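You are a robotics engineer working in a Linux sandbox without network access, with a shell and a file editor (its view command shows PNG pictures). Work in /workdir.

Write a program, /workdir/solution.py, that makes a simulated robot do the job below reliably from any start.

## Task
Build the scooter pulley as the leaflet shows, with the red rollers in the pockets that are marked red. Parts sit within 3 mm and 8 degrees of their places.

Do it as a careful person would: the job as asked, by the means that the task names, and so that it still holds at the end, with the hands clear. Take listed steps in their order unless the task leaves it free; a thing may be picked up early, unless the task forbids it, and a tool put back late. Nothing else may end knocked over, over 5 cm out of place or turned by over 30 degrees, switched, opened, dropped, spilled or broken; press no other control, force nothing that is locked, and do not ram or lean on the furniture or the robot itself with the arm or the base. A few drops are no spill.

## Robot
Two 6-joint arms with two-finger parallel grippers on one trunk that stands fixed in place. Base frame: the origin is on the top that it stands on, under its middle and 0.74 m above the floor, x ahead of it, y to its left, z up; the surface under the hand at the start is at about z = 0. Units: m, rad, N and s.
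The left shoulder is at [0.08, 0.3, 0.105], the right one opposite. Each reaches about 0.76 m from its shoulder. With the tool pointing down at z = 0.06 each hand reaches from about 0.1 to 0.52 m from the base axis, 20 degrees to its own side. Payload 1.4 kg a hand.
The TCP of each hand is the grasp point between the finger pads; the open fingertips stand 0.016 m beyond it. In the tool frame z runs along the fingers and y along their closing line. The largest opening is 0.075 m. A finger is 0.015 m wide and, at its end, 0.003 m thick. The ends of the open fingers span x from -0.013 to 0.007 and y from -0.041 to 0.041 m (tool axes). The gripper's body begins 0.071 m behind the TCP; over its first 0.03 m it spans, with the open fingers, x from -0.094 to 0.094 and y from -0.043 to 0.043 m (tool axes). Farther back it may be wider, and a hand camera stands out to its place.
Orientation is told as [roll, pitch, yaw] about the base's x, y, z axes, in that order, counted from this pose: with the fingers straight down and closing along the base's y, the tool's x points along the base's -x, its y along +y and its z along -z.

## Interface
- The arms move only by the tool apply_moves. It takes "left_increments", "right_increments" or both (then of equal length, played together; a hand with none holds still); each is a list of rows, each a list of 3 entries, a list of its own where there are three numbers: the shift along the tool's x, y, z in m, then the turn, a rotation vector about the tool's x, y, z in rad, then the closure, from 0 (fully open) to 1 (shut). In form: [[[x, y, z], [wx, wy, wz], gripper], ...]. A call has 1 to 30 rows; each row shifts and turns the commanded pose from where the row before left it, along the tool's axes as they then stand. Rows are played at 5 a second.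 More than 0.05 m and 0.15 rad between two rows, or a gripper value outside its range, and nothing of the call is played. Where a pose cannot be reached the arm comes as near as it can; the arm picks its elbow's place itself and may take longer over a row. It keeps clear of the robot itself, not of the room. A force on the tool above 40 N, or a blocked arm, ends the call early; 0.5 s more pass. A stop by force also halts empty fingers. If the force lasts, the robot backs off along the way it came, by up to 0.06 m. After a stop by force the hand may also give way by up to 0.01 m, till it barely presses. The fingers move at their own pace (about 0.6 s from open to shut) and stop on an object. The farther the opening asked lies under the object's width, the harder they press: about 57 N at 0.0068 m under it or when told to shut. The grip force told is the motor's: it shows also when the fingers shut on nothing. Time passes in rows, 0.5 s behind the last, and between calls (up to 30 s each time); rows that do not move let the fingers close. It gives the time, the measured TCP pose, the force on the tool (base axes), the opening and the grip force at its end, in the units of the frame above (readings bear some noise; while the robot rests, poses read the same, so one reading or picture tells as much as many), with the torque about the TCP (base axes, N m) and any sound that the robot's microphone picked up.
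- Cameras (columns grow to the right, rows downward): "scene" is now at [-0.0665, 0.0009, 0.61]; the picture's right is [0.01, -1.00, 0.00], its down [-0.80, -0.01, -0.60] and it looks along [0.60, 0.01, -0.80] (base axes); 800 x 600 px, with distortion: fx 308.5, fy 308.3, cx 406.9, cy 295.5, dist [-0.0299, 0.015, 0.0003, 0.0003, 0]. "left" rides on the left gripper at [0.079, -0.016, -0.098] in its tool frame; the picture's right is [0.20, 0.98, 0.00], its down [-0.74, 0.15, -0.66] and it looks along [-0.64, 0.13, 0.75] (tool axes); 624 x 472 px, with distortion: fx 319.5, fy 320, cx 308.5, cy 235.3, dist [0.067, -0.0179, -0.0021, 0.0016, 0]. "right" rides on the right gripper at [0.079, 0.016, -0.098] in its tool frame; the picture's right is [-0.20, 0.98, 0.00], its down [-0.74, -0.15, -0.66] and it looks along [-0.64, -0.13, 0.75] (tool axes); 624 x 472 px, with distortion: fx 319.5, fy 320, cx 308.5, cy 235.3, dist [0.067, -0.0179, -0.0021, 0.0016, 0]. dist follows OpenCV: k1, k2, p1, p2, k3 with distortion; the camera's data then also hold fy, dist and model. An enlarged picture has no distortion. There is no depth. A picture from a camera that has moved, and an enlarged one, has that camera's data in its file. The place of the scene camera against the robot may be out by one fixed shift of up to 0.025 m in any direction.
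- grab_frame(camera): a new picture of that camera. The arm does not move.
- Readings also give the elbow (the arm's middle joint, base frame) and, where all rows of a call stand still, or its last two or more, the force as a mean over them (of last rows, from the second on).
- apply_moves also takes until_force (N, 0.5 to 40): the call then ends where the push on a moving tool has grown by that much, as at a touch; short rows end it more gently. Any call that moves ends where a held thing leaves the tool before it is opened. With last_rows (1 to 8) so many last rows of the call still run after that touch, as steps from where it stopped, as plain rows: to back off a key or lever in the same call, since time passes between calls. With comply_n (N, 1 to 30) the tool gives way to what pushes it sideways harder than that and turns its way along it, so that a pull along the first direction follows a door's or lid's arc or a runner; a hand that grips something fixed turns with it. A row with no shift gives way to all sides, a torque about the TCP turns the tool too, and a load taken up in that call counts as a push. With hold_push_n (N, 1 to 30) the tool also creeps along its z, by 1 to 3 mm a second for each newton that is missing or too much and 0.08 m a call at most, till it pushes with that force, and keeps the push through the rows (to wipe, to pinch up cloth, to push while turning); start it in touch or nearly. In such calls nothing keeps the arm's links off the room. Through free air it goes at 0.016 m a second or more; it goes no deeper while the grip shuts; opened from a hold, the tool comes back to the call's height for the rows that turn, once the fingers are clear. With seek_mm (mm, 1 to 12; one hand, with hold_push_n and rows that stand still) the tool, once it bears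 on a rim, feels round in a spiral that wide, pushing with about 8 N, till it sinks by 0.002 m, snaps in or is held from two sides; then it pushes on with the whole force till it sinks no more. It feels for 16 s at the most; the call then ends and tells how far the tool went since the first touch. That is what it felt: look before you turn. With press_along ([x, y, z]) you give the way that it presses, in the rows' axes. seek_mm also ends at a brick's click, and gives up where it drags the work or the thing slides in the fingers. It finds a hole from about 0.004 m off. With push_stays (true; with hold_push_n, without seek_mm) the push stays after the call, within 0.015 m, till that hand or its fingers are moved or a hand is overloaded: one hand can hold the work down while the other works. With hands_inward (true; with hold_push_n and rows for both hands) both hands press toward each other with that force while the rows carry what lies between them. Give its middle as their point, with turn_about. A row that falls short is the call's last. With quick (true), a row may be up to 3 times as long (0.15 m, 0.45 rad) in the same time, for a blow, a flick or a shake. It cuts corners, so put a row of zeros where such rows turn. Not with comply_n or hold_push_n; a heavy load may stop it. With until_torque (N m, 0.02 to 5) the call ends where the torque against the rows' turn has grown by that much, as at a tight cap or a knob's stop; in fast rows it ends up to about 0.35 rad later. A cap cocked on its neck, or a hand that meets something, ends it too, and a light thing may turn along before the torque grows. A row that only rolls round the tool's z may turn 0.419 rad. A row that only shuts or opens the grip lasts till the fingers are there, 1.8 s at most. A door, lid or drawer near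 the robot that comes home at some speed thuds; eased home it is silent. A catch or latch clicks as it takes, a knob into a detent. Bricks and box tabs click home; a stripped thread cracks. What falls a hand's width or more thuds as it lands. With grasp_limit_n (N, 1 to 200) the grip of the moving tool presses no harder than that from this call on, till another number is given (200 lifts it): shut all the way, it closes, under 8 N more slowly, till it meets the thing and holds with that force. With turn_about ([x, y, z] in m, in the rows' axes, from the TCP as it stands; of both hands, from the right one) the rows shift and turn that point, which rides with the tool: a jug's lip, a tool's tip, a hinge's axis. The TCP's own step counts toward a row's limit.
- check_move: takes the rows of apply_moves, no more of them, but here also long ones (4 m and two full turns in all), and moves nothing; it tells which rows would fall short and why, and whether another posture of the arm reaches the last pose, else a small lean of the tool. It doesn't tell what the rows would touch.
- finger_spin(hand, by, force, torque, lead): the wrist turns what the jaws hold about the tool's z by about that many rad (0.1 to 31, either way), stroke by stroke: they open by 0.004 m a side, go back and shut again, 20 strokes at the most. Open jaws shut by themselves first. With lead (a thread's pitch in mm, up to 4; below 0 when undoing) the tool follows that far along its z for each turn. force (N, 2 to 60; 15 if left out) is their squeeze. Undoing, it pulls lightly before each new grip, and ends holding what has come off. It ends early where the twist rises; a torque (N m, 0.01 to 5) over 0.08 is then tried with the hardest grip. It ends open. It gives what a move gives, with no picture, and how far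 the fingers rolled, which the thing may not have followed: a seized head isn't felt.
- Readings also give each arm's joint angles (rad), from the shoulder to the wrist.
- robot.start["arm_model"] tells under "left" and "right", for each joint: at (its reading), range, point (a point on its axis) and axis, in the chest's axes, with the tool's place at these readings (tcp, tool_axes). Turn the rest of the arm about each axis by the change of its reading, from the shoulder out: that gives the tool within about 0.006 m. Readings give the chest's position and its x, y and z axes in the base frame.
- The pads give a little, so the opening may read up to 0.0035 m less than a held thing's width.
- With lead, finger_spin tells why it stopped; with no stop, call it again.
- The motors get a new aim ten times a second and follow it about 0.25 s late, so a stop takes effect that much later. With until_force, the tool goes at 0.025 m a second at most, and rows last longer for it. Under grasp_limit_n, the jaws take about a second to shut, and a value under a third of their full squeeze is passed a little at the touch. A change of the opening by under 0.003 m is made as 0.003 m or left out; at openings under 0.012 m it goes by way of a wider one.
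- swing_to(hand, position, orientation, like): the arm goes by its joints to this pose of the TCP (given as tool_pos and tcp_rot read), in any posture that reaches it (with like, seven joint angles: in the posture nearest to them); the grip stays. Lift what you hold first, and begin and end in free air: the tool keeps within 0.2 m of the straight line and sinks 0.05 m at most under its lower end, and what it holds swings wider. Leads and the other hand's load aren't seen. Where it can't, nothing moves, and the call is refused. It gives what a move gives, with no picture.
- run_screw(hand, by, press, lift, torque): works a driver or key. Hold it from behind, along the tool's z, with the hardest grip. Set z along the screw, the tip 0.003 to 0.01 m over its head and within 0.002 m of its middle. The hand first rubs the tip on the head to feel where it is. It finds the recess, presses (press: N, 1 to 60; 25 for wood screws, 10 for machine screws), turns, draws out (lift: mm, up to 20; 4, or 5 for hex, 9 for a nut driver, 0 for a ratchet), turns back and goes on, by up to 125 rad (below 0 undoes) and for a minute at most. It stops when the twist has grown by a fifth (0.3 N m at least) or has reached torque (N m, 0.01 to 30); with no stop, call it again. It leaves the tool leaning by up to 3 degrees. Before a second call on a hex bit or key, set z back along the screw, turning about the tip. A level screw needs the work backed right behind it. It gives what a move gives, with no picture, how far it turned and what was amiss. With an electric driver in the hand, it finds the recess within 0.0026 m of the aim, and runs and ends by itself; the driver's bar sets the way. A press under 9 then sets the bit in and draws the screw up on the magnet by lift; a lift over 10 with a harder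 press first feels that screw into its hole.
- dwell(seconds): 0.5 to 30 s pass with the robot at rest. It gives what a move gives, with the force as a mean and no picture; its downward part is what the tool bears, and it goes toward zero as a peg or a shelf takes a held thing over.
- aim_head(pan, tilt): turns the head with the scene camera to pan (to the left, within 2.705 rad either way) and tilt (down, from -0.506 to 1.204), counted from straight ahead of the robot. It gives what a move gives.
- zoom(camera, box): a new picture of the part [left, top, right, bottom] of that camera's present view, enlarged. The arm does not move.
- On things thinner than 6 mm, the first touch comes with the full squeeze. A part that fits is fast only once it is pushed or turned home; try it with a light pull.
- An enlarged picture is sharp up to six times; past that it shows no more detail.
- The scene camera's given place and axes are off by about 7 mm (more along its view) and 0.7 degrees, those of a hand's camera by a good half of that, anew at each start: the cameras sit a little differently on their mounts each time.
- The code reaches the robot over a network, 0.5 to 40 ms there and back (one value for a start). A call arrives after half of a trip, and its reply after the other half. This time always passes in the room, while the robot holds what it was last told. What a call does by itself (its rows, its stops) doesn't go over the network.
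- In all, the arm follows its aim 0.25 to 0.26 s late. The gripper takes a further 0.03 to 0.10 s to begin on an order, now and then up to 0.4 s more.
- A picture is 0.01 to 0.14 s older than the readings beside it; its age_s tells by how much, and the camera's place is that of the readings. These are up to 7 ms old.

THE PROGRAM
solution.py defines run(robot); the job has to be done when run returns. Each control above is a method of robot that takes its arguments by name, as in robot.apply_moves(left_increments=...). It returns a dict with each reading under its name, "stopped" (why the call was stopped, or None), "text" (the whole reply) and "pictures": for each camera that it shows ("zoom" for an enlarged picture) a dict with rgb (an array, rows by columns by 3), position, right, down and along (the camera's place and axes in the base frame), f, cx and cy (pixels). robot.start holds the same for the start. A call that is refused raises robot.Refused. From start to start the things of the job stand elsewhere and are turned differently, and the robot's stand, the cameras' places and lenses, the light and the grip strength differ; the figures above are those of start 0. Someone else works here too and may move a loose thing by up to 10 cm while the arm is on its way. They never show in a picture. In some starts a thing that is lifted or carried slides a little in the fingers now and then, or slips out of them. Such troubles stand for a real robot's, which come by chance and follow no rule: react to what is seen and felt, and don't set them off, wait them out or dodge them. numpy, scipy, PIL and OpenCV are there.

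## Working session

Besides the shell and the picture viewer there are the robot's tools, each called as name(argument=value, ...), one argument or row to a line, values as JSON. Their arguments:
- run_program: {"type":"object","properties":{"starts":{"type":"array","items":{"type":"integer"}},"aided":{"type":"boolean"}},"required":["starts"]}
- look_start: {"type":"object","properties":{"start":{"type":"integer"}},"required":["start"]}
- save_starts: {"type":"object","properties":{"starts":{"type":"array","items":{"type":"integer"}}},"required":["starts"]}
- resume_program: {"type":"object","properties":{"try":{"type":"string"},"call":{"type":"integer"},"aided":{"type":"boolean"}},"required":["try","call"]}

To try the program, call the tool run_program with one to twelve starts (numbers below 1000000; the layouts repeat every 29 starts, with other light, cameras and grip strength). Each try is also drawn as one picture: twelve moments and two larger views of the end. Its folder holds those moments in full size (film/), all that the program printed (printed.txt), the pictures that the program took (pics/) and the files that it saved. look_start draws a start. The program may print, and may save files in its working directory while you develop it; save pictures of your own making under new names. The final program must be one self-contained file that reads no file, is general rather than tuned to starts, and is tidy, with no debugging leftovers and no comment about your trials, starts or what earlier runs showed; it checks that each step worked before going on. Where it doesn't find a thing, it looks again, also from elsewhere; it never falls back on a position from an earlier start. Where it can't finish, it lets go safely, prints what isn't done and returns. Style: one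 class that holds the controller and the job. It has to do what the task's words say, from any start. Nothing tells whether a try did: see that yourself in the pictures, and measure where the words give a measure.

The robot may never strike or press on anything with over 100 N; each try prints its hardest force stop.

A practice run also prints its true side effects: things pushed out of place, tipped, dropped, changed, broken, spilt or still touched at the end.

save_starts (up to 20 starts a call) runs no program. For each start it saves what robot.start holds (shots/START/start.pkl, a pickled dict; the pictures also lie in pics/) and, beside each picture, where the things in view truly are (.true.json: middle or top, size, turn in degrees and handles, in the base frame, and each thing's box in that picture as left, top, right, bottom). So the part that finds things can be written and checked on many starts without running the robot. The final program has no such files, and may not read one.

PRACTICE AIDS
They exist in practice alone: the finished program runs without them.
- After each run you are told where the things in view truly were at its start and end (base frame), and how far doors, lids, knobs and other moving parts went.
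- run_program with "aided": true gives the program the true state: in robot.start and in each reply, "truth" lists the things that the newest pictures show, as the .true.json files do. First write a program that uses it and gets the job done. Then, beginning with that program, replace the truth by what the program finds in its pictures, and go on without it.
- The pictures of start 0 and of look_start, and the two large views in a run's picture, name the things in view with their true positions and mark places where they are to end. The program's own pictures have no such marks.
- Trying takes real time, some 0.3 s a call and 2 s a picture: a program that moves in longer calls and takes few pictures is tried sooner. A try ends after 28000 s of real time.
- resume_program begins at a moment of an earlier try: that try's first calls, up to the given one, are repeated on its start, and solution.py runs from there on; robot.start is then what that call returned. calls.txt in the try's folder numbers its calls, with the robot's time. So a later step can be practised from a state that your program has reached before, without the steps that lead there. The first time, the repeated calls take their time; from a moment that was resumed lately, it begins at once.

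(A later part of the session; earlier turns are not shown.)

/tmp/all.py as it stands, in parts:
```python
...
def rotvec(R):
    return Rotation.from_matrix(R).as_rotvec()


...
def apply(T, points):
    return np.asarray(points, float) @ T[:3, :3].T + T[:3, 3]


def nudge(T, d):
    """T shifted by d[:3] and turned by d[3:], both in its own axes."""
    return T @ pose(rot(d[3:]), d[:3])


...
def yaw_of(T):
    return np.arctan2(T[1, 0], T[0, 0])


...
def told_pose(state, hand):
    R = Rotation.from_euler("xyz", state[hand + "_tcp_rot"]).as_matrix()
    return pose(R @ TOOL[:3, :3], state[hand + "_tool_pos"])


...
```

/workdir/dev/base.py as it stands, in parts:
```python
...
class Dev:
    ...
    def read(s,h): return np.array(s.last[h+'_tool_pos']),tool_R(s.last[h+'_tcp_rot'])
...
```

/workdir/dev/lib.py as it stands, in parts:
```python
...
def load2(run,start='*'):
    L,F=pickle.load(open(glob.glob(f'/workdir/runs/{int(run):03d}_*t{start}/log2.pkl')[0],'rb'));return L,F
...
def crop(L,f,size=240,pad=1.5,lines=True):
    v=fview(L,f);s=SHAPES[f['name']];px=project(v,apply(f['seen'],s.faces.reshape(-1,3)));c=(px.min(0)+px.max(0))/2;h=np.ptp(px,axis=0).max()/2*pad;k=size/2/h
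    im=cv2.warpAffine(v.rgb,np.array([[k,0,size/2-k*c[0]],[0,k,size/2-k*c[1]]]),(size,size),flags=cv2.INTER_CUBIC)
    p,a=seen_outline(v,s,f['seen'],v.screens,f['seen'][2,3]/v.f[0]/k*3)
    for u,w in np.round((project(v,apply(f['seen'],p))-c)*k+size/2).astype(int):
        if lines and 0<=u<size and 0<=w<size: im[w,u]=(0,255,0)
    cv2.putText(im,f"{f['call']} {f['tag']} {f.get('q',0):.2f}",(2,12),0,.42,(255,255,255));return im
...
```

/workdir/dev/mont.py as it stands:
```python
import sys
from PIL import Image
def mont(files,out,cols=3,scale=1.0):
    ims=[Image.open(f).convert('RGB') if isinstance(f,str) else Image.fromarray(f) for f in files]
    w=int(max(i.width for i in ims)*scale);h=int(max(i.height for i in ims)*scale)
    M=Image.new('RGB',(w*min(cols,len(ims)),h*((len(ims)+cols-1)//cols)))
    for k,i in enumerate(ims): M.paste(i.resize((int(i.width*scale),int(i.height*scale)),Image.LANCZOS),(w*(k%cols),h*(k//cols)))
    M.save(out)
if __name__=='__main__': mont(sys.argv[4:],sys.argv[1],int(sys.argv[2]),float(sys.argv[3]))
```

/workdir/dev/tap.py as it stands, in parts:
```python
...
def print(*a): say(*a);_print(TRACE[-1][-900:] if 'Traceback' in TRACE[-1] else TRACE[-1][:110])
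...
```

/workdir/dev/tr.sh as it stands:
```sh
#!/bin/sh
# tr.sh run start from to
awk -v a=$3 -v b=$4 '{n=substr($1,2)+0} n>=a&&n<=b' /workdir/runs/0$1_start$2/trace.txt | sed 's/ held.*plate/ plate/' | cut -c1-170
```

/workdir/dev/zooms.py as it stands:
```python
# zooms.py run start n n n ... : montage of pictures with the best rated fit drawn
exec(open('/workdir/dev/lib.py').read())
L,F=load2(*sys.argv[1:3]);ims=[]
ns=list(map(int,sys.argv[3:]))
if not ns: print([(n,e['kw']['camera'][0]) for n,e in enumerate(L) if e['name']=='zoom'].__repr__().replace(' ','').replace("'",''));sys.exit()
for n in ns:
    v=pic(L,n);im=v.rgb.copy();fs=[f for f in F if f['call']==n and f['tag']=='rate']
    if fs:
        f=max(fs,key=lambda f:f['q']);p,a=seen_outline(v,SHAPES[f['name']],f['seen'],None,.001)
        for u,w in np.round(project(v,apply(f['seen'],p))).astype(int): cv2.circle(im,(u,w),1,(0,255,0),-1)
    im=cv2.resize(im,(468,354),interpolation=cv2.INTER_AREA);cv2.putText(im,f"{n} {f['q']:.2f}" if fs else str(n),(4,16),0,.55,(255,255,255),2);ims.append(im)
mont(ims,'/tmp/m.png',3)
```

run_program(
  starts=[35,31,43,44],
  aided=true,
)

```text
start 35: the program ran to its end; ended at 833 s after 503 calls; force stops 0; side effects: none; picture: runs/032_start35/film.png
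truly, at the start (base frame, m): red roller middle [0.207, 0.149, 0.024], turned 2.0 degrees; yellow roller middle [0.197, 0.399, 0.024], turned 2.0 degrees; red roller middle [0.209, 0.094, 0.024], turned 2.0 degrees; yellow roller middle [0.195, 0.454, 0.024], turned 2.0 degrees; red roller middle [0.211, 0.039, 0.024], turned 2.0 degrees; yellow roller middle [0.193, 0.509, 0.024], turned 2.0 degrees; pulley boss middle [0.42, 0.165, 0.029], turned -43.0 degrees; ramp plate middle [0.313, 0.514, 0.03], turned -88.0 degrees; guide shoe middle [0.332, 0.188, 0.023], turned -24.0 degrees; guide shoe middle [0.347, 0.398, 0.023], turned -155.0 degrees; guide shoe middle [0.405, 0.053, 0.023], turned -43.0 degrees; pulley sheave middle [0.267, 0.277, 0.037], turned -88.0 degrees; pulley board middle [0.287, 0.278, 0.015], turned -88.0 degrees; leaflet middle [0.542, 0.288, 0.133], turned -88.0 degrees
truly, at the end (base frame, m): yellow roller middle [0.245, 0.264, 0.034], turned -151.0 degrees; yellow roller middle [0.268, 0.302, 0.034], turned 89.0 degrees; yellow roller middle [0.289, 0.264, 0.034], turned -31.0 degrees; pulley boss middle [0.267, 0.276, 0.029], turned -48.0 degrees; ramp plate middle [0.267, 0.277, 0.051], turned -91.0 degrees; guide shoe middle [0.288, 0.311, 0.049], turned 59.0 degrees; guide shoe middle [0.227, 0.277, 0.049], turned 179.0 degrees; guide shoe middle [0.287, 0.241, 0.049], turned -61.0 degrees; pulley sheave middle [0.267, 0.276, 0.037], turned -91.0 degrees; pulley board middle [0.287, 0.278, 0.015], turned -88.0 degrees
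[79] COCK 2
[291] COCK 6
[294] Setback: a move ended early: stopped in row 4 (left hand): the held thing left the tool; the commanded p
[499] The pulley is built.

start 31: the program ran to its end; ended at 988 s after 480 calls; force stops 0; side effects: none; picture: runs/032_start31/film.png
truly, at the start (base frame, m): red roller middle [0.281, 0.131, 0.024], turned -50.0 degrees; yellow roller middle [0.472, 0.293, 0.024], turned -50.0 degrees; red roller middle [0.239, 0.096, 0.024], turned -50.0 degrees; yellow roller middle [0.514, 0.329, 0.024], turned -50.0 degrees; red roller middle [0.197, 0.06, 0.024], turned -50.0 degrees; yellow roller middle [0.556, 0.364, 0.024], turned -50.0 degrees; pulley boss middle [0.386, 0.008, 0.029], turned -102.0 degrees; ramp plate middle [0.633, 0.272, 0.03], turned -140.0 degrees; guide shoe middle [0.432, 0.055, 0.023], turned -140.0 degrees; guide shoe middle [0.504, 0.069, 0.023], turned -173.0 degrees; guide shoe middle [0.274, -0.108, 0.023], turned -169.0 degrees; pulley sheave middle [0.419, 0.162, 0.037], turned -140.0 degrees; pulley board middle [0.432, 0.147, 0.015], turned -140.0 degrees; leaflet middle [0.596, -0.047, 0.133], turned -140.0 degrees
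truly, at the end (base frame, m): red roller middle [0.416, 0.188, 0.034], turned 95.0 degrees; yellow roller middle [0.396, 0.172, 0.034], turned 156.0 degrees; red roller middle [0.398, 0.146, 0.034], turned -143.0 degrees; yellow roller middle [0.422, 0.137, 0.034], turned -83.0 degrees; red roller middle [0.443, 0.152, 0.034], turned -23.0 degrees; yellow roller middle [0.44, 0.177, 0.034], turned -143.0 degrees; pulley boss middle [0.419, 0.162, 0.029], turned -105.0 degrees; ramp plate middle [0.314, 0.042, 0.023], turned -53.0 degrees; guide shoe middle [0.432, 0.055, 0.023], turned -140.0 degrees; guide shoe middle [0.504, 0.069, 0.023], turned -173.0 degrees; guide shoe middle [0.274, -0.108, 0.023], turned -169.0 degrees
[106] COCK 2
[259] COCK 6
[297] Setback: the ramp plate does not go into its seat
[309] found seated
[325] Setback: the fingers did not get the yellow roller
[402] Setback: the fingers did not get the ramp plate
[417] Setback: the fingers did not get the ramp plate
[434] Setback: the fingers did not get the ramp plate
[450] Setback: the fingers did not get the ramp plate
[464] Setback: the fingers did not get the ramp plate
[478] Setback: the fingers did not get the ramp plate
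[478] Stopped: the fingers did not get the ramp plate
[478] Not done: ramp plate, guide shoe, guide shoe, guide shoe

start 43: the program ran to its end; ended at 2885 s after 1532 calls; force stops 0; side effects: none; picture: runs/032_start43/film.png
truly, at the start (base frame, m): red roller middle [0.28, 0.13, 0.024], turned -51.0 degrees; yellow roller middle [0.474, 0.286, 0.024], turned -51.0 degrees; red roller middle [0.237, 0.095, 0.024], turned -51.0 degrees; yellow roller middle [0.517, 0.321, 0.024], turned -51.0 degrees; red roller middle [0.194, 0.061, 0.024], turned -51.0 degrees; yellow roller middle [0.56, 0.355, 0.024], turned -51.0 degrees; pulley boss middle [0.525, 0.274, 0.029], turned 156.0 degrees; ramp plate middle [0.636, 0.261, 0.03], turned -141.0 degrees; guide shoe middle [0.486, 0.075, 0.023], turned -91.0 degrees; guide shoe middle [0.369, 0.093, 0.023], turned 51.0 degrees; guide shoe middle [0.187, -0.037, 0.023], turned -173.0 degrees; pulley sheave middle [0.418, 0.157, 0.037], turned -141.0 degrees; pulley board middle [0.43, 0.142, 0.015], turned -141.0 degrees; leaflet middle [0.59, -0.057, 0.133], turned -141.0 degrees
truly, at the end (base frame, m): red roller middle [0.28, 0.13, 0.024], turned -51.0 degrees; yellow roller middle [0.474, 0.286, 0.024], turned -51.0 degrees; red roller middle [0.237, 0.095, 0.024], turned -51.0 degrees; yellow roller middle [0.517, 0.321, 0.024], turned -51.0 degrees; red roller middle [0.194, 0.061, 0.024], turned -51.0 degrees; yellow roller middle [0.56, 0.355, 0.024], turned -51.0 degrees; pulley boss middle [0.418, 0.157, 0.029], turned 155.0 degrees; ramp plate middle [0.636, 0.261, 0.03], turned -141.0 degrees; guide shoe middle [0.486, 0.075, 0.023], turned -91.0 degrees; guide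 shoe middle [0.369, 0.093, 0.023], turned 51.0 degrees; guide shoe middle [0.187, -0.037, 0.023], turned -173.0 degrees
[49] Setback: a move ended early: stopped in row 1 (left hand): the held thing left the tool; the commanded po
[149] Setback: the boss is out of reach
[313] Setback: no boss is to be seen
[453] Setback: no boss is to be seen
[595] Setback: no boss is to be seen
[735] Setback: no boss is to be seen
[876] Setback: no boss is to be seen
[1017] Setback: no boss is to be seen
[1159] Setback: no boss is to be seen
[1299] Setback: no boss is to be seen
[1388] Setback: the boss is out of reach
[1528] Setback: no boss is to be seen
[1528] Stopped: no boss is to be seen
[1528] Not done: boss, red roller, yellow roller, ramp plate, guide shoe

start 44: the program ran to its end; ended at 844 s after 454 calls; force stops 0; side effects: none; picture: runs/032_start44/film.png
truly, at the start (base frame, m): red roller middle [0.25, 0.09, 0.024], turned -39.0 degrees; yellow roller middle [0.408, 0.284, 0.024], turned -39.0 degrees; red roller middle [0.216, 0.047, 0.024], turned -39.0 degrees; yellow roller middle [0.443, 0.327, 0.024], turned -39.0 degrees; red roller middle [0.181, 0.005, 0.024], turned -39.0 degrees; yellow roller middle [0.477, 0.369, 0.024], turned -39.0 degrees; pulley boss middle [0.393, -0.071, 0.029], turned 138.0 degrees; ramp plate middle [0.571, 0.293, 0.03], turned -129.0 degrees; guide shoe middle [0.273, 0.0, 0.023], turned -92.0 degrees; guide shoe middle [0.463, 0.095, 0.023], turned 125.0 degrees; guide shoe middle [0.14, -0.065, 0.023], turned -127.0 degrees; pulley sheave middle [0.38, 0.146, 0.037], turned -129.0 degrees; pulley board middle [0.395, 0.133, 0.015], turned -129.0 degrees; leaflet middle [0.593, -0.027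, 0.133], turned -129.0 degrees
truly, at the end (base frame, m): yellow roller middle [0.354, 0.148, 0.034], turned 171.0 degrees; yellow roller middle [0.395, 0.165, 0.034], turned 51.0 degrees; yellow roller middle [0.389, 0.121, 0.034], turned -68.0 degrees; pulley boss middle [0.379, 0.145, 0.029], turned 149.0 degrees; ramp plate middle [0.379, 0.145, 0.051], turned -127.0 degrees; guide shoe middle [0.374, 0.105, 0.049], turned -98.0 degrees; guide shoe middle [0.347, 0.17, 0.049], turned 141.0 degrees; guide shoe middle [0.417, 0.161, 0.049], turned 23.0 degrees
[99] COCK 2
[237] COCK 6
[275] Setback: the ramp plate does not go into its seat
[287] found seated
[290] found seated
[451] The pulley is built.
```

```bash
cd /workdir && sh dev/tr.sh 32 43 30 175 | cut -c1-200; echo; sh dev/tr.sh 32 31 100 150 | cut -c1-150; echo ...; sh dev/tr.sh 32 31 255 420 | cut -c1-150
```

```text
[35] sight bos0.78[100.6,-124.5,12.6]/1
[38] == picked boss left  cost 0.38 gap 22.8 at [-5.4,-0.0,19.0] t 80.9
[41]   miss [-1.4,3.4,55.6,1.0,0.1,0.1] q 0.72 0.78 held [-2.1,-0.0,-1.9,0.2,0.0,0.0]  
[46]   miss [0.7,0.2,43.5,0.2,-0.1,0.1] q 0.74 0.78 held [-2.1,-0.0,-1.7,0.3,0.1,0.1]  
[48]   miss [0.3,-0.3,16.6,-0.4,-0.3,0.0] q 0.75 0.75 held [-4.8,-0.5,10.0,0.1,0.7,0.0]  
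[48]   lower True [0.3,-0.3,16.6,-0.4,-0.3,0.0] [0.3, 0.4, 1.2]
[49] ROBOT apply_moves ['stopped in row 1 (left hand): the held thing left the tool; the commanded pose is now the measured one']
[49] Setback: a move ended early: stopped in row 1 (left hand): the held thing left the tool; the commanded pose is now the measured one
[57] survey ram0.72 red0.85 red0.81 red0.81 yel0.83 yel0.82 yel0.81 gui0.89 gui0.82 gui0.77
[146] search bos0.51[-244.1,25.2,-3.5]/0
[149] sight bos0.53[-244.4,23.1,-3.7]/0
[149] Setback: the boss is out of reach
[155] survey ram0.72 red0.85 red0.82 red0.81 yel0.83 yel0.82 yel0.81 gui0.89 gui0.82 gui0.77

[101]   miss [0.6,0.5,46.7,0.1,-0.1,-0.4] q 0.71 0.87 held [-0.2,0.2,-0.7,0.2,0.0,0.1]  
[103]   miss [-1.2,-0.5,32.9,0.0,-0.1,0.1] q 0.69 0.85 held [-0.3,0.2,-0.7,0.0,0.0,0.1]  
[106]   miss [-0.0,3.3,30.2,0.1,-0.2,0.0] q 0.7 0.83 held [-0.4,0.3,-0.6,0.0,0.0,0.0]  
[106] COCK 2
[111]   seat False [0.4,-0.9,25.2,44.3,83.7,42.4] 0.66 [0.27 0.4  0.37 0.38 0.39 0.38 0.43 0.4  0.83 0.83 0.83 0.82 0.56 0.44 0.34 0.55 0.84 0.35 0.39
[114]   seat False [0.5,-0.8,25.4,-120.3,-16.7,35.1] 0.66 [0.24 0.27 0.27 0.27 0.56 0.48 0.56 0.42 0.42 0.43 0.49 0.5  0.48 0.45 0.82 0.83 0.59 0.82 0
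[118] sight red0.87[-11.9,24.1,24.8]/145
[122] == picked red roller left RELAY cost 8.96 gap 19.4 at [-3.6,0.0,13.7] t 231.5
[134] sight red0.85[53.2,-67.8,6.5]/1
[138] sight red0.41[54.5,-67.6,6.1]/1
[140] == picked red roller left RELAY cost 0.09 gap 16.3 at [-6.4,-0.0,14.3] t 264.3
...
[256]   miss [0.1,-0.1,34.3,-0.0,-0.0,-0.0] q 0.71 0.74 held [-0.3,0.1,0.5,0.3,0.0,0.3]  
[259]   miss [1.4,-2.4,29.8,0.3,-0.2,0.1] q 0.71 0.73 held [-0.6,0.4,0.9,0.2,0.0,0.2]  
[259] COCK 6
[264]   seat False [-0.1,0.9,24.3,-55.3,11.6,-11.5] 0.71 [0.21 0.28 0.27 0.31 0.25 0.35 0.34 0.32 0.75 0.73 0.76 0.43 0.74 0.76 0.46 0.73 0.71 0.76 0.
[268] sight ram0.72[77.0,-230.0,6.2]/1
[270] == picked ramp plate left  cost 0.74 gap 25.1 at [-8.4,-0.0,22.9] t 500.3
[274]   miss [3.0,3.9,47.4,0.5,-1.0,-0.1] q 0.53 0.75 held [2.6,-0.1,0.6,-0.1,1.0,0.5]  
[279]   miss [0.2,0.8,46.5,1.4,-0.5,-0.1] q 0.69 0.75 held [2.6,-0.1,0.6,-0.0,0.9,0.6]  
[285]   miss [0.9,-2.4,35.4,-0.6,-0.6,0.1] q 0.69 0.75 held [2.5,-0.2,0.5,0.1,0.6,0.7]  
[289]   bias [2.4,12.7,5.2,-15.8,-36.3,-4.6]
[290]   miss [0.4,-2.9,33.1,-5.3,-1.2,0.2] q 0.58 0.72 held [4.0,-0.3,0.0,0.5,5.4,0.7] SLID 
[297] Setback: the ramp plate does not go into its seat
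[300]   seat True [-0.0,-0.2,14.6,0.2,-0.1,-0.1] 0.68 [0.71 0.71 0.72 0.62] 
[301]   seat True [-1.6,-0.1,18.8,0.2,-0.0,-0.1] 0.69 [0.72 0.82 0.61 0.46] 
[302]   seat True [-1.5,-0.1,19.0,-0.2,0.0,0.7] 0.68 [0.68 0.7  0.66 0.47] 
[303]   seat False [2.3,0.7,28.4,-0.7,0.0,-0.2] 0.69 [0.64 0.63 0.61 0.7 ] 
[304]   seat True [-2.0,-0.1,18.6,-0.2,-0.0,0.5] 0.68 [0.83 0.88 0.66 0.4 ] 
[305]   seat True [-2.6,-0.5,19.5,-0.5,0.0,1.1] 0.69 [0.81 0.82 0.75 0.83] 
[306]   seat False [1.5,-2.7,19.2,-0.8,-0.0,0.8] 0.69 [0.19 0.77 0.76 0.48] 
[309]   seat True [-2.4,0.5,18.6,1.2,-0.0,0.5] 0.69 [0.67 0.68 0.66 0.69] 
[309] found seated
[312]   seat False [0.7,-2.5,19.6,-1.3,0.0,-3.2] 0.67 [0.55 0.55 0.49 0.51] 
[316] sight yel0.83[15.7,-24.6,24.8]/143
[320]   bias [-2.7,47.8,38.7,-43.7,37.8,6.5]
[325] Setback: the fingers did not get the yellow roller
[330] survey ram0.55 yel0.79 gui0.82 gui0.76 gui0.74
[334]   seat False [4.0,-0.9,22.2,-52.7,21.4,-12.5] 0.71 [0.14 0.36 0.36 0.34 0.56 0.57 0.49 0.31 0.57 0.59 0.57 0.58 0.56 0.77 0.45 0.57 0.79 0.56 0.
[338] sight yel0.87[13.1,-26.1,23.9]/37
[342] sight yel0.84[15.8,-26.7,24.4]/36
[346] sight yel0.88[16.5,-25.6,25.5]/37
[350] == picked yellow roller left RELAY cost 13.82 gap 16.3 at [-4.6,0.0,13.5] t 693.9
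[361] sight yel0.75[67.0,-58.5,5.5]/5
[364] == picked yellow roller left RELAY cost 0.07 gap 16.3 at [-6.5,-0.0,16.4] t 718.3
[375] sight yel0.88[-48.5,-92.5,9.3]/90
[378] == picked yellow roller left  cost 0.58 gap 12.5 at [-3.7,0.0,15.0] t 748.6
[381]   miss [0.5,0.1,44.4,0.2,0.1,1.3] q 0.72 0.81 held [1.3,0.3,1.2,0.0,0.0,0.1]  
[383]   miss [0.3,0.7,32.7,-0.1,0.3,0.1] q 0.72 0.78 held [1.5,0.2,0.9,0.2,0.0,0.0]  
[386]   miss [0.3,-0.2,33.6,-0.3,-0.4,-0.4] q 0.71 0.76 held [1.3,0.3,1.3,0.2,0.0,0.1]  
[388]   miss [-0.8,-0.5,26.6,-0.1,0.4,-0.0] q 0.72 0.74 held [2.1,0.0,0.4,0.3,0.0,-0.1]  
[388]   lower True [-0.8,-0.5,26.6,-0.1,0.4,-0.0] [-1.8, 0.1, 0.3]
[393]   seat True [-2.2,-0.1,18.9,-0.2,-0.0,0.2] 0.73 [0.77 0.77 0.74 0.72] 
[397] sight ram0.52[-109.5,117.2,12.7]/1
[402] Setback: the fingers did not get the ramp plate
[408] survey ram0.55 gui0.83 gui0.76 gui0.73
[412] sight ram0.56[-109.5,117.3,12.6]/1
[417] Setback: the fingers did not get the ramp plate
```

```bash
cd /workdir && python dev/zooms.py 32 31 | cut -c1-1500 | tr -d '\n' | sed 's/.*(279/(279/' ; python dev/zooms.py 32 31 293 397 412 328 329 406; python - <<'E'
exec(open('/workdir/dev/lib.py').read())
np.set_printoptions(precision=1,suppress=True,linewidth=200)
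L,F=load2(32,31)
for f in F:
    if f['call']==397 and f['tag']=='rate':
        T=f['camera']@f['seen'];print(T[:3,3]*1e3,'%.0f tilt %.0f q %.2f share %.2f'%(np.degrees(yaw_of(T))%120,np.degrees(np.arccos(T[2,2])),f['q'],f['share']))
E
```

```text
(279,l),(285,l),(290,l),(293,l),(300,l),(301,l),(302,l),(303,l),(304,l),(305,l),(306,l),(309,l),(312,l),(316,l),(328,s),(329,s),(330,s),(334,l),(338,l),(342,l),(346,l),(353,l),(361,l),(367,l),(375,l),(381,l),(383,l),(386,l),(388,l),(393,l),(397,l),(406,s),(407,s),(408,s),(412,l),(420,s),(421,s),(422,s),(426,l),(437,s),(438,s),(439,s),(444,l),(453,s),(454,s),(455,s),(459,l),(467,s),(468,s),(469,s),(473,l)][325.9  39.9  28.2] 36 tilt 1 q 0.52 share 0.52
[325.9  39.9  28.2] 36 tilt 1 q 0.52 share 0.52
[325.9  39.9  28.3] 51 tilt 1 q 0.35 share 0.35
[325.9  39.9  28.2] 36 tilt 1 q 0.52 share 0.52
[325.9  39.9  28.2] 36 tilt 1 q 0.52 share 0.52
[325.9  39.9  28.3] 51 tilt 1 q 0.36 share 0.36
[325.9  39.9  28.2] 36 tilt 1 q 0.52 share 0.52
[325.9  39.9  28.2] 36 tilt 1 q 0.52 share 0.52
[325.9  39.9  28.3] 51 tilt 1 q 0.35 share 0.35
[327.8  41.2  12.9] 43 tilt 0 q 0.20 share 0.20
[325.9  39.9  28.2] 36 tilt 1 q 0.51 share 0.51
[327.8  41.3  12.9] 43 tilt 0 q 0.20 share 0.20
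[325.9  39.9  28.3] 36 tilt 1 q 0.52 share 0.52
[325.9  39.9  28.3] 36 tilt 1 q 0.52 share 0.52
[325.9  39.9  28.3] 36 tilt 1 q 0.52 share 0.52
[325.9  39.9  28.3] 36 tilt 1 q 0.52 share 0.52
[325.9  39.9  28.3] 36 tilt 1 q 0.52 share 0.52
[327.1  39.   24.6] 38 tilt 5 q 0.31 share 0.31
[325.9  39.9  28.3] 36 tilt 1 q 0.52 share 0.52
[324.5  38.7  38.3] 36 tilt 30 q 0.32 share 0.32
[324.4  38.7  38.5] 36 tilt 30 q 0.32 share 0.32
```

View /tmp/m.png

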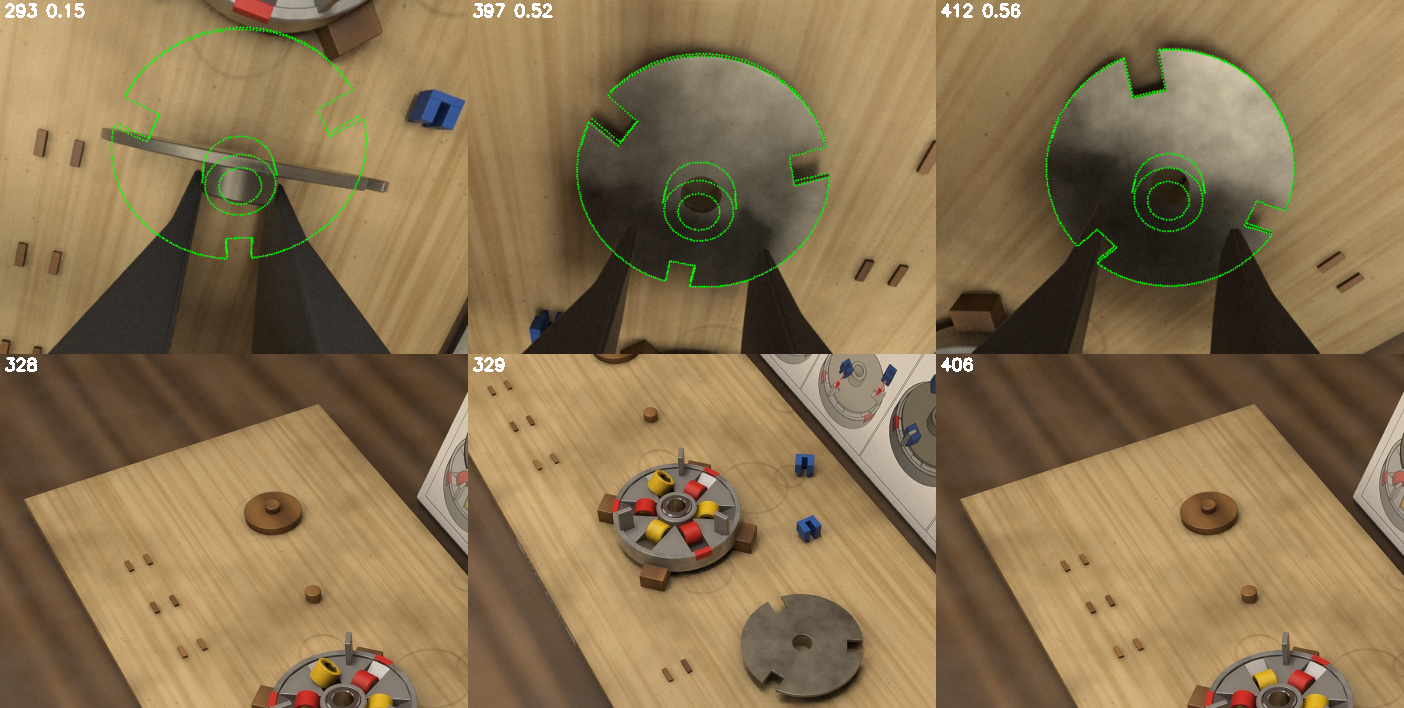

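```bash
cd /workdir && cat dev/calls.py; python dev/calls.py 32 31 284 298; python - <<'E'
exec(open('/workdir/dev/lib.py').read())
np.set_printoptions(precision=1,suppress=True,linewidth=200)
for st,n in ((31,291),):
    L,F=load2(32,st)
    T0=T=told_pose(L[n-2]['r'],'left');P=np.array([-0.004,0,0.023])
    for row in L[n]['kw']['left_increments']:
        T=nudge(T,np.r_[row[0],row[1]]);print((apply(T,P)-apply(T0,P))*1e3,np.degrees(rotvec(T[:3,:3]@T0[:3,:3].T)))
    ims=[crop(L,[f for f in F if f['call']==n and f['tag']=='load'][0],400,1.3,lines=False) for n in (279,285,290)]
    mont(ims,'/tmp/m.png',3)
E
cat src/50_room.py | sed -n 1,205p
```

```text
# calls.py run start from to : readings per call
exec(open('/workdir/dev/lib.py').read())
np.set_printoptions(precision=1,suppress=True,linewidth=200)
r,s,a,b=map(int,sys.argv[1:5]);L,F=load2(r,s);p0=None
for n in range(a,b+1):
    e=L[n]
    if e['r'] and 'right_finger_gap' in e['r']:
        for h in ('left','right'):
            if h+'_increments' in e['kw'] or e['kw'].get('hand')==h:
                q=told_angles(e['r'],h);p=apply(forward(h,q),FINGERTIP)*1e3
                if p0 is None: p0=p;print('origin',p0)
                print(n,h[0],len(e['kw'].get(h+'_increments',[])),p-p0,(q*1e3).round().astype(int),e['r'][h+'_finger_gap'],e['r'][h+'_contact_force'])
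origin [418.1 154.7  54.5]
284 l 9 [0. 0. 0.] [ -698   476    38  -461   480 -1457] 0.0251 [-0.3, 0.0, 2.6]
286 l 8 [-0.3 -0.7 -0.4] [ -702   469    52  -477   485 -1454] 0.0251 [-1.1, 0.3, 4.6]
287 l 9 [ 0. -0. -1.] [ -700   468    56  -482   485 -1456] 0.0251 [-1.4, 0.2, 3.9]
288 l 9 [ 0.8 -0.1 -0.9] [ -698   466    57  -487   483 -1457] 0.0251 [-0.7, -0.3, 3.9]
289 l 9 [-0.4 -2.  -3.9] [ -702   475    54  -484   478 -1459] 0.0251 [-1.9, 1.4, 4.9]
291 l 21 [-83.5 -83.6  -0.6] [-1002   442    66  -391   412 -1340] 0.0251 [-1.8, -0.3, 12.4]
292 l 0 [-82.8 -81.9   1.9] [-1002   440    64  -382   422 -1342] 0.0251 [-0.8, 0.4, 1.2]
294 l 12 [-84.4 -83.4  -1.4] [-1019   449    77  -396   447 -1323] 0.0251 [-3.7, 0.0, 13.4]
295 l 7 [-83.  -82.3   1.2] [-1019   447    75  -391   459 -1325] 0.0251 [-0.1, -2.0, 1.6]
296 l 2 [-82.7 -83.4   0.8] [-1019   447    75  -396   457 -1325] 0.0312 [0.1, -1.4, 1.0]
297 l 5 [-82.8 -83.8  30.6] [-1019   422   -11  -285   455 -1326] 0.0312 [-0.5, 1.3, -1.0]
298 l 12 [-8.2 13.8 58.9] [ -461   328  -145  -285     0 -1286] 0.0745 [-1.0, -0.5, -0.4]
[ 2.5 -1.7 21.3] [-1.1 -1.3  0.4]
[ 2.2 -1.8 29.8] [-1.1 -1.3  0.4]
[ 0.9 -3.5 38.2] [-1.2 -1.3  0.1]
[-6.8 -5.  37. ] [-1.  -0.6 -0.5]
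[-12.5 -11.8  36.4] [-1.4 -0.7 -1.5]
[-18.2 -18.3  36.1] [-1.7 -0.6 -2.5]
[-23.9 -23.5  32.7] [-1.9 -0.3 -3.2]
[-31.3 -28.2  32. ] [-1.9  0.5 -3.8]
[-35.6 -36.6  33.8] [-2.7  0.6 -4.3]
[-41.9 -42.8  32. ] [-3.   1.3 -4.7]
[-48.4 -48.8  29.6] [-3.2  2.1 -5. ]
[-54.8 -54.8  28.1] [-3.5  2.9 -5.3]
[-61.2 -60.9  27.3] [-3.8  3.5 -5.7]
[-68.1 -66.1  24.4] [-3.8  4.3 -6.1]
[-73.4 -70.9  17.8] [-4.   4.7 -6.6]
[-77.3 -76.2  12.3] [-4.1  5.  -7.1]
[-80.  -80.7   5.9] [-4.2  5.2 -7.6]
[-82.1 -84.5  -1.3] [-4.2  5.3 -8.1]
[-83.9 -88.2  -8.4] [-4.1  5.4 -8.7]
[-85.8 -92.3 -15.2] [-4.   5.4 -9.4]
[-87.  -94.8 -22.3] [-3.9  5.4 -9.9]
# ---------------------------------------------------------------- where the hand truly is
# arm.errors: six joint offsets, six sags per N m, a nudge of the tool and a shift of the arm's foot.

ERROR_SPREADS = np.r_[0.03, 0.012, 0.012, 0.04, 0.04, 0.04, 0.001, 0.002, 0.002, 0.01, 0.01, 0.01,
                      0.004, 0.002, 0.002, 0.008, 0.008, 0.008, 0.02, 0.02, 0.002]
MASSES = ((1, [0, 0, 0.13], 1.47), (2, [0.12, 0, 0.055], 0.98), (3, [0.03, 0, -0.06], 0.47),
          (4, [0, 0, -0.03], 0.4), (5, [0, 0, -0.09], 0.6))


def joint_errors(arm, angles):
    frames = link_frames(arm.name, angles)
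    loads = np.zeros(np.shape(angles))
    for link, middle, mass in MASSES:
        at = frames[link][..., :3, :] @ np.r_[middle, 1]
        for k, T in enumerate(frames[:link + 1]):
            loads[..., k] += (np.cross(at - T[..., :3, 3], -9.81 * mass * UP) * T[..., :3, AXES[k]]).sum(-1)
    return arm.errors[:6] + loads * arm.errors[6:12]


def tool_at(arm, angles):
    """The tool's pose in the room when the joints read these angles."""
    T = forward(arm.name, angles + joint_errors(arm, angles))
    return shifted(nudge(T, arm.errors[12:18]), arm.errors[18:])


def angles_for(arm, T):
    """The readings that put the tool at T in the room, and how far they stay inside the limits."""
    true, room = inverse(arm.name, shifted(T, -arm.errors[18:]) @ inv(nudge(np.eye(4), arm.errors[12:18])))
    angles = true - joint_errors(arm, true - arm.errors[:6])
    return angles, np.minimum(room + 0.05, inverse(arm.name, forward(arm.name, angles))[1])


def calibrated(arm, sights, sheave):
    """The errors that best explain sights of the sheave: pairs of readings and of its pose in the camera."""
    angles = np.array([a for a, _ in sights])

    def misses(errors):
        tools = tool_at(Record(name=arm.name, errors=errors), angles)
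        miss = np.array([between(sheave, T @ arm.eye @ seen) for T, (_, seen) in zip(tools, sights)])
        return np.r_[(miss / np.repeat([0.0005, 0.003], 3)).ravel(), errors / ERROR_SPREADS]

    return least_squares(misses, arm.errors, x_scale=ERROR_SPREADS, loss="soft_l1", f_scale=3).x


def lifted(hand, angles, height, tilt=2.0):
    """The angles with the TCP straight above; the tool tilts outward (rad/m), which keeps it in reach."""
    T = forward(hand, angles)
    T[..., :3, :3] = forward(hand, angles - [0, tilt * height, 0, 0, 0, 0])[..., :3, :3]
    return inverse(hand, shifted(T, height * UP))[0]


def raised(hand, angles, height):
    """The angles with the TCP straight above, and the tool tilted no more than the joints' limits ask."""
    options = np.array([lifted(hand, angles, height, tilt) for tilt in (0, 1, 2, 3)])
    return options[np.argmax(np.minimum(inverse(hand, forward(hand, options))[1], 0.02))]


def run_up(hand, angles, height):
    """Angles a little above, from which every joint has to slide to get back: a joint that sticks can't be aimed."""
    back, J = raised(hand, angles, height) - angles, jacobian(hand, angles)
    least = np.array([0.008, 0.016, 0.01, 0.01, 0.014, 0.01])
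    ways = np.r_[1, np.sign(back[1:4]), -np.sign(J[:2, 0] @ J[:2, 4]), -np.sign(angles[5])]
    return angles + np.where(np.abs(back) < least, ways * least, back)


# ---------------------------------------------------------------- keeping clear
# The robot is a set of balls (x, y, z, radius); small things are upright pillars (x, y, top, radius).

LINK_BALLS = ((1, [[0, 0, z, 0.04] for z in (0.06, 0.11, 0.16, 0.21)]),
              (2, [[0, 0, 0, 0.055], [0.04, 0, 0.05, 0.045]] + [[x, 0, 0.06, 0.04] for x in (0.1, 0.15, 0.2)]),
              (3, [[0, 0, 0, 0.048], [0.06, 0, -0.03, 0.042], [0.065, 0, -0.074, 0.045], [0, 0, -0.074, 0.044]]))
FINGER_BALLS = np.array([[0.5, 1.5, 14.5, 1.5], [-4.6, 1.5, 14.3, 1.5], [-9.7, 1.5, 14, 1.5], [-0.5, 2.3, 5, 2.5],
                         [-9, 2.3, 5, 2.5], [-17, 2.3, 5, 2.5], [-1.5, 3.5, -7, 3.5], [-14, 3.5, -7, 3.5],
                         [-26, 3.5, -7, 3.5], [-4, 7, -24, 7], [-20, 7, -24, 7], [-37, 7, -24, 7], [-62, 9, -41, 8]])


def hand_balls(hand, gap):
    """The balls of the hand in the tool's frame, the fingers first."""
    finger = FINGER_BALLS + [0, 500 * gap, 0, 0]
    body = np.array([[x, max(500 * gap + 10, 28), -58, 19] for x in (-76, -44, -10)])
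    rest_of_it = [[-76, 0, -60, 19], [-10, 0, -60, 19], [-44, 0, -90, 36], [-44, 0, -125, 36],
                  [20, -6 * SIDE[hand], -92, 14], [52, -12 * SIDE[hand], -100, 14], [84, -18 * SIDE[hand], -111, 20]]
    return np.r_[finger, finger * [1, -1, 1, 1], body, body * [1, -1, 1, 1], rest_of_it] / 1000


def carried(T, balls):
    """Balls as they ride with poses T."""
    balls = np.asarray(balls, float)
    middles = balls[:, :3] @ np.swapaxes(T[..., :3, :3], -1, -2) + T[..., None, :3, 3]
    return np.concatenate([middles, np.broadcast_to(balls[:, 3:], middles.shape[:-1] + (1,))], -1)


def arm_balls(arm, angles, gap):
    """The balls of the links and those of the hand, in the room."""
    frames = link_frames(arm.name, angles + arm.errors[:6])
    links = [carried(shifted(frames[link], arm.errors[18:]), balls) for link, balls in LINK_BALLS]
    return np.concatenate(links, -2), carried(tool_at(arm, angles), hand_balls(arm.name, gap))


def off_balls(balls, others):
    apart = np.linalg.norm(balls[..., :, None, :3] - others[..., None, :, :3], axis=-1)
    return (apart - balls[..., :, None, 3] - others[..., None, :, 3]).min((-1, -2))


def off_pillars(balls, pillars):
    d = balls[..., None, :3] - pillars[:, :3]
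    beside, above = np.hypot(d[..., 0], d[..., 1]) - pillars[:, 3], d[..., 2]
    apart = np.where((beside > 0) & (above > 0), np.hypot(beside, above), np.maximum(beside, above))
    return (apart - balls[..., None, 3]).min((-1, -2))


def off_leaflet(balls, leaflet):
    """Clearance from the leaflet's stand and from the wall behind it."""
    x, y, z = np.moveaxis(apply(inv(leaflet), balls[..., :3]), -1, 0)
    out = np.stack([np.abs(x) - 0.21, z - 0.265, 0.488 * z - 0.873 * (y + 0.096)])
    stand = np.linalg.norm(np.maximum(out, 0), axis=0) + np.minimum(out.max(0), 0)
    return (np.minimum(stand, 0.11 - y) - balls[..., 3]).min(-1) - 0.005


def in_shade(eye, spots, balls):
    """Which spots the balls hide from the eye."""
    aside = np.linalg.norm(np.cross(balls[..., None, :3] - eye, unit(spots - eye)), axis=-1)
    return (aside < balls[..., 3:] + 0.01).any(-2)


def pillars_round(radius, start, count, top, size):
    return np.c_[arc(radius, top, start, start + 2 * np.pi, count)[1:], np.full(count, size)] / 1000


SHEAVE_PILLARS = np.r_[[[0, 0, 0.0225, 0.052], [0, 0, 0.028, 0.016]], pillars_round(40.5, np.pi / 6, 3, 43, 3),
                       pillars_round(47, np.pi / 6, 3, 43, 3)]
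BOARD_PILLARS = np.r_[pillars_round(60, np.pi / 4, 4, 14, 12) + [*FIXTURE, 0], [[-0.135, 0.025, 0.008, 0.007]]]
HOLDERS = np.array([[-235, 35, 7, 25]] + [[x + dx, y, 3, 2.5] for x in (-235, -180, -125, 125, 180, 235)
                                          for dx in (-4.5, 0, 4.5) for y in (-93.5, -76.5)]) / 1000


def part_pillars(kind, T):
    if kind is PLATE:
        return carried(T, [[0, 0, 0.003, 0.046], [0, 0, 0.015, 0.013]])
    corners = kind.shape.faces.reshape(-1, 3) @ T[:3, :3].T
    return np.r_[T[:3, 3] + corners[:, 2].max() * UP, np.hypot(*corners[:, :2].T).max()][None]


def beside_pillars(points, pillars):
    return (np.linalg.norm(points[:, None, :2] - pillars[:, :2], axis=-1) - pillars[:, 3]).min(1)


def resampled(points, lengths, count):
    """Points at even steps along a line whose pieces have these lengths."""
    run = np.r_[0, np.cumsum(lengths + 1e-9)]
    return np.array([np.interp(np.linspace(0, run[-1], count), run, column) for column in points.T]).T


def open_route(board, pillars, start, end, size):
    """A way, seen from above, that keeps a part of this size over bare board wherever it can."""
    low, high = np.minimum(start, end) - 0.12, np.maximum(start, end) + 0.12
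    cells = np.r_[[start, end], np.mgrid[low[0]:high[0]:0.004, low[1]:high[1]:0.004].reshape(2, -1).T]
    risk = 1 + 10 * (1 - beside_pillars(cells, pillars) / (size + 0.015)).clip(0, 1) ** 2
    risk += 5 * ~on_board(board, np.insert(cells, 2, BOARD_TOP, 1), -0.04)
    tree = KDTree(cells)
    links = tree.sparse_distance_matrix(tree, 0.0092, output_type="coo_matrix")
    links.data *= risk[links.row] + risk[links.col]
    onward, way = dijkstra(links, indices=1, return_predecessors=True)[1], [0]
    while way[-1] != 1:
        way.append(onward[way[-1]])
    return gaussian_filter1d(cells[[0] * 4 + way + [1] * 4], 1.0, axis=0)


def bearing_load(arm, angles, load, places):
    """Angles that bring a point of the tool's frame to places.

    The wrist's posture is as in the angles given, but tilted outward where the reach asks for that.
    """
    angles = np.array(np.broadcast_to(angles, places.shape[:-1] + (6,)))
    for _ in range(10):
        T = tool_at(arm, angles)
        T[..., :3, 3] = places - T[..., :3, :3] @ load
        solved, room = angles_for(arm, T)
        angles[..., 0] = solved[..., 0]
        angles[..., 1] -= 0.4 * (solved[..., 3] - HIGHEST[3] + 0.04).clip(0)
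    return solved, room


def eased(count):
    """Shares of the way, row by row, for a move that starts and ends gently."""
    return (1 - np.cos(np.pi * np.arange(1, count + 1) / count))[:, None] / 2


def curve(start, via, end, shares):
    """Angles on the parabola that runs from start through via to end."""
    return start + shares * (end - start) + 4 * shares * (1 - shares) * (via - (start + end) / 2)[..., None, :]


def paced(hand, start, end, stride, via=None):
    """The fewest rows of angles from start to end in which no step is longer than stride or turns too far."""
    via = (start + end) / 2 if via is None else via
    for count in range(2, 200):
        angles = curve(start, via, end, eased(count))
        T = forward(hand, np.r_[[start], angles])
        turns = turn_between(T[1:], T[:-1])
        if np.linalg.norm(np.diff(T[:, :3, 3], axis=0), axis=1).max() < stride and turns.max() < 0.14:
            break
    return angles
```

View /tmp/m.png

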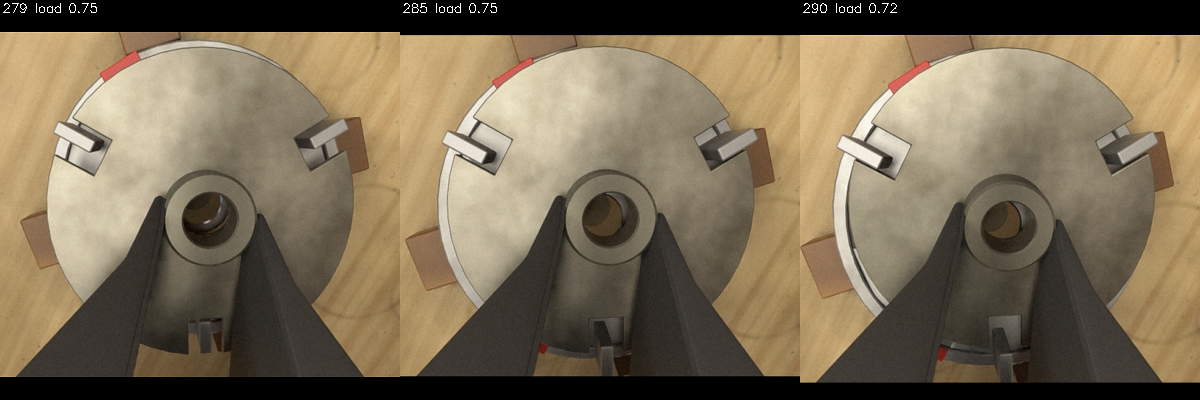

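```bash
cd /workdir && grep -H bias runs/032_*/trace.txt; sh dev/tr.sh 32 44 99 135 | cut -c1-130; sh dev/tr.sh 32 44 237 320 | cut -c1-130;  sh dev/tr.sh 32 35 79 125 | cut -c1-130; sh dev/tr.sh 32 35 291 335 | cut -c1-130
```

```text
runs/032_start31/trace.txt:[289]   bias [2.4,12.7,5.2,-15.8,-36.3,-4.6]
runs/032_start31/trace.txt:[320]   bias [-2.7,47.8,38.7,-43.7,37.8,6.5]
[99]   miss [1.2,4.0,30.4,-0.3,-0.0,-0.1] q 0.73 0.87 held [0.0,0.5,0.0,-0.1,0.0,0.0]  
[99] COCK 2
[104]   seat False [2.3,-0.8,25.7,-0.6,-155.0,-84.2] 0.69 [0.32 0.33 0.32 0.34 0.37 0.43 0.37 0.38 0.82 0.46 0.84 0.84 0.4  0.83 0
[107]   seat False [2.5,-0.8,26.4,34.2,-103.8,-58.1] 0.67 [0.24 0.23 0.23 0.26 0.53 0.51 0.33 0.42 0.83 0.87 0.44 0.85 0.43 0.84 0
[111] sight red0.88[-14.9,26.1,25.7]/147
[114] == picked red roller left RELAY cost 8.5 gap 19.8 at [-3.8,0.0,12.3] t 223.2
[126] sight red0.75[27.8,-82.2,4.7]/174
[128] == picked red roller left RELAY cost 0.03 gap 16.2 at [-6.2,-0.0,15.4] t 248.8
[237]   miss [-0.7,-3.5,31.8,0.3,0.1,-0.0] q 0.72 0.71 held [-1.4,0.2,-0.5,-0.1,-0.0,0.0]  
[237] COCK 6
[242]   seat False [0.8,1.6,21.5,-12.8,140.2,-70.6] 0.71 [0.21 0.37 0.31 0.32 0.15 0.33 0.45 0.39 0.76 0.42 0.73 0.32 0.74 0.75 0.
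[246] sight ram0.71[67.8,-233.4,5.7]/0
[248] == picked ramp plate left  cost 0.48 gap 25.2 at [-6.6,0.0,22.8] t 454.6
[252]   miss [0.3,3.6,53.6,1.2,-0.2,-0.1] q 0.6 0.74 held [-1.0,-0.0,-1.8,-0.0,0.5,0.1]  
[257]   miss [-0.3,0.3,47.6,0.5,0.0,0.3] q 0.65 0.74 held [-1.0,-0.0,-1.8,-0.1,0.3,0.0]  
[263]   miss [-0.6,-0.2,35.4,-0.1,0.4,-0.0] q 0.65 0.73 held [-1.0,-0.0,-1.8,-0.0,0.1,0.1]  
[268]   miss [-2.5,-3.0,35.1,-0.7,0.8,-0.1] q 0.67 0.73 held [-1.2,0.0,-1.8,-0.2,-0.6,-0.0]  
[275] Setback: the ramp plate does not go into its seat
[278]   seat False [2.3,-1.5,20.0,-0.1,0.0,0.0] 0.7 [0.4  0.61 0.66 0.67] 
[279]   seat True [-1.8,0.1,19.0,0.2,-0.0,0.4] 0.7 [0.81 0.79 0.7  0.42] 
[280]   seat True [-2.6,-0.1,18.9,0.4,-0.0,-0.8] 0.7 [0.79 0.79 0.76 0.64] 
[281]   seat True [-2.4,0.7,18.6,-0.3,0.0,-0.7] 0.7 [0.77 0.79 0.58 0.64] 
[282]   seat True [-1.8,0.2,18.7,-0.6,-0.0,0.4] 0.7 [0.69 0.7  0.48 0.31] 
[283]   seat False [-2.2,0.9,23.8,-3.5,0.0,-0.6] 0.7 [0.6  0.6  0.57 0.67] 
[284]   seat False [-1.2,-0.2,24.1,-59.5,23.8,-14.3] 0.7 [0.39 0.28 0.3  0.3  0.43 0.55 0.42 0.38 0.49 0.7  0.75 0.72 0.37 0.5  0.
[287]   seat True [-0.1,-0.0,13.7,-0.0,-0.1,-0.3] 0.68 [0.73 0.66 0.61 0.73] 
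[287] found seated
[290]   seat True [-2.4,0.0,18.7,-0.3,0.0,-0.5] 0.69 [0.67 0.62 0.67 0.6 ] 
[290] found seated
[293]   seat False [-0.3,-1.2,21.6,99.1,-46.6,-75.8] 0.71 [0.31 0.29 0.31 0.33 0.5  0.49 0.47 0.47 0.54 0.52 0.57 0.52 0.5  0.73 0
[297] sight yel0.79[-24.5,0.2,25.6]/30
[303] == picked yellow roller left RELAY cost 11.41 gap 19.8 at [-4.5,-0.0,14.5] t 566.8
[314] sight yel0.89[66.3,-79.5,5.8]/0
[318] sight yel0.60[67.1,-77.7,6.4]/0
[320] == picked yellow roller left RELAY cost 0.08 gap 16.5 at [-7.4,-0.0,15.5] t 600.5
[79]   miss [-0.6,2.8,29.7,-0.7,0.2,-0.1] q 0.79 0.82 held [0.8,0.4,-0.3,-0.2,0.0,-0.1]  
[79] COCK 2
[84]   seat False [-0.0,-0.9,26.0,-123.0,-11.2,26.1] 0.73 [0.24 0.32 0.34 0.35 0.32 0.39 0.36 0.36 0.87 0.85 0.51 0.5  0.48 0.85 0
[87]   seat False [-0.7,-0.9,24.6,52.9,-28.1,-15.9] 0.73 [0.27 0.37 0.38 0.36 0.51 0.28 0.31 0.4  0.89 0.87 0.86 0.87 0.86 0.44 0.
[91] sight red0.90[-15.1,-23.5,24.8]/36
[94] == picked red roller left RELAY cost 8.86 gap 19.4 at [-4.3,-0.0,13.6] t 172.6
[105] sight red0.91[83.1,-37.5,6.0]/1
[110] sight red0.88[82.0,-36.1,7.0]/1
[113] == picked red roller left RELAY cost 0.1 gap 16.6 at [-6.8,0.0,16.1] t 210.9
[125] sight red0.89[-150.2,-123.6,10.0]/90
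[291]   miss [-0.2,-4.1,29.2,0.0,0.3,0.0] q 0.75 0.74 held [-1.1,0.4,-0.1,-0.1,0.0,-0.0]  
[291] COCK 6
[294] ROBOT apply_moves ['stopped in row 4 (left hand): the held thing left the tool; the commanded pose is now the measured one']
[294] Setback: a move ended early: stopped in row 4 (left hand): the held thing left the tool; the commanded pose is now the measu
[303] survey ram0.68 yel0.65 gui0.82 gui0.80 gui0.79
[306]   seat False [0.9,2.1,21.7,118.6,-26.4,-47.5] 0.73 [0.33 0.3  0.35 0.31 0.34 0.44 0.34 0.34 0.76 0.75 0.72 0.77 0.76 0.75 0.
[310] sight yel0.81[13.4,-20.5,24.9]/143
[314] sight yel0.83[14.0,-22.2,25.0]/143
[320] == picked yellow roller left RELAY cost 14.46 gap 19.7 at [-3.6,0.0,14.1] t 535.8
[331] sight yel0.77[61.5,67.5,6.8]/0
```

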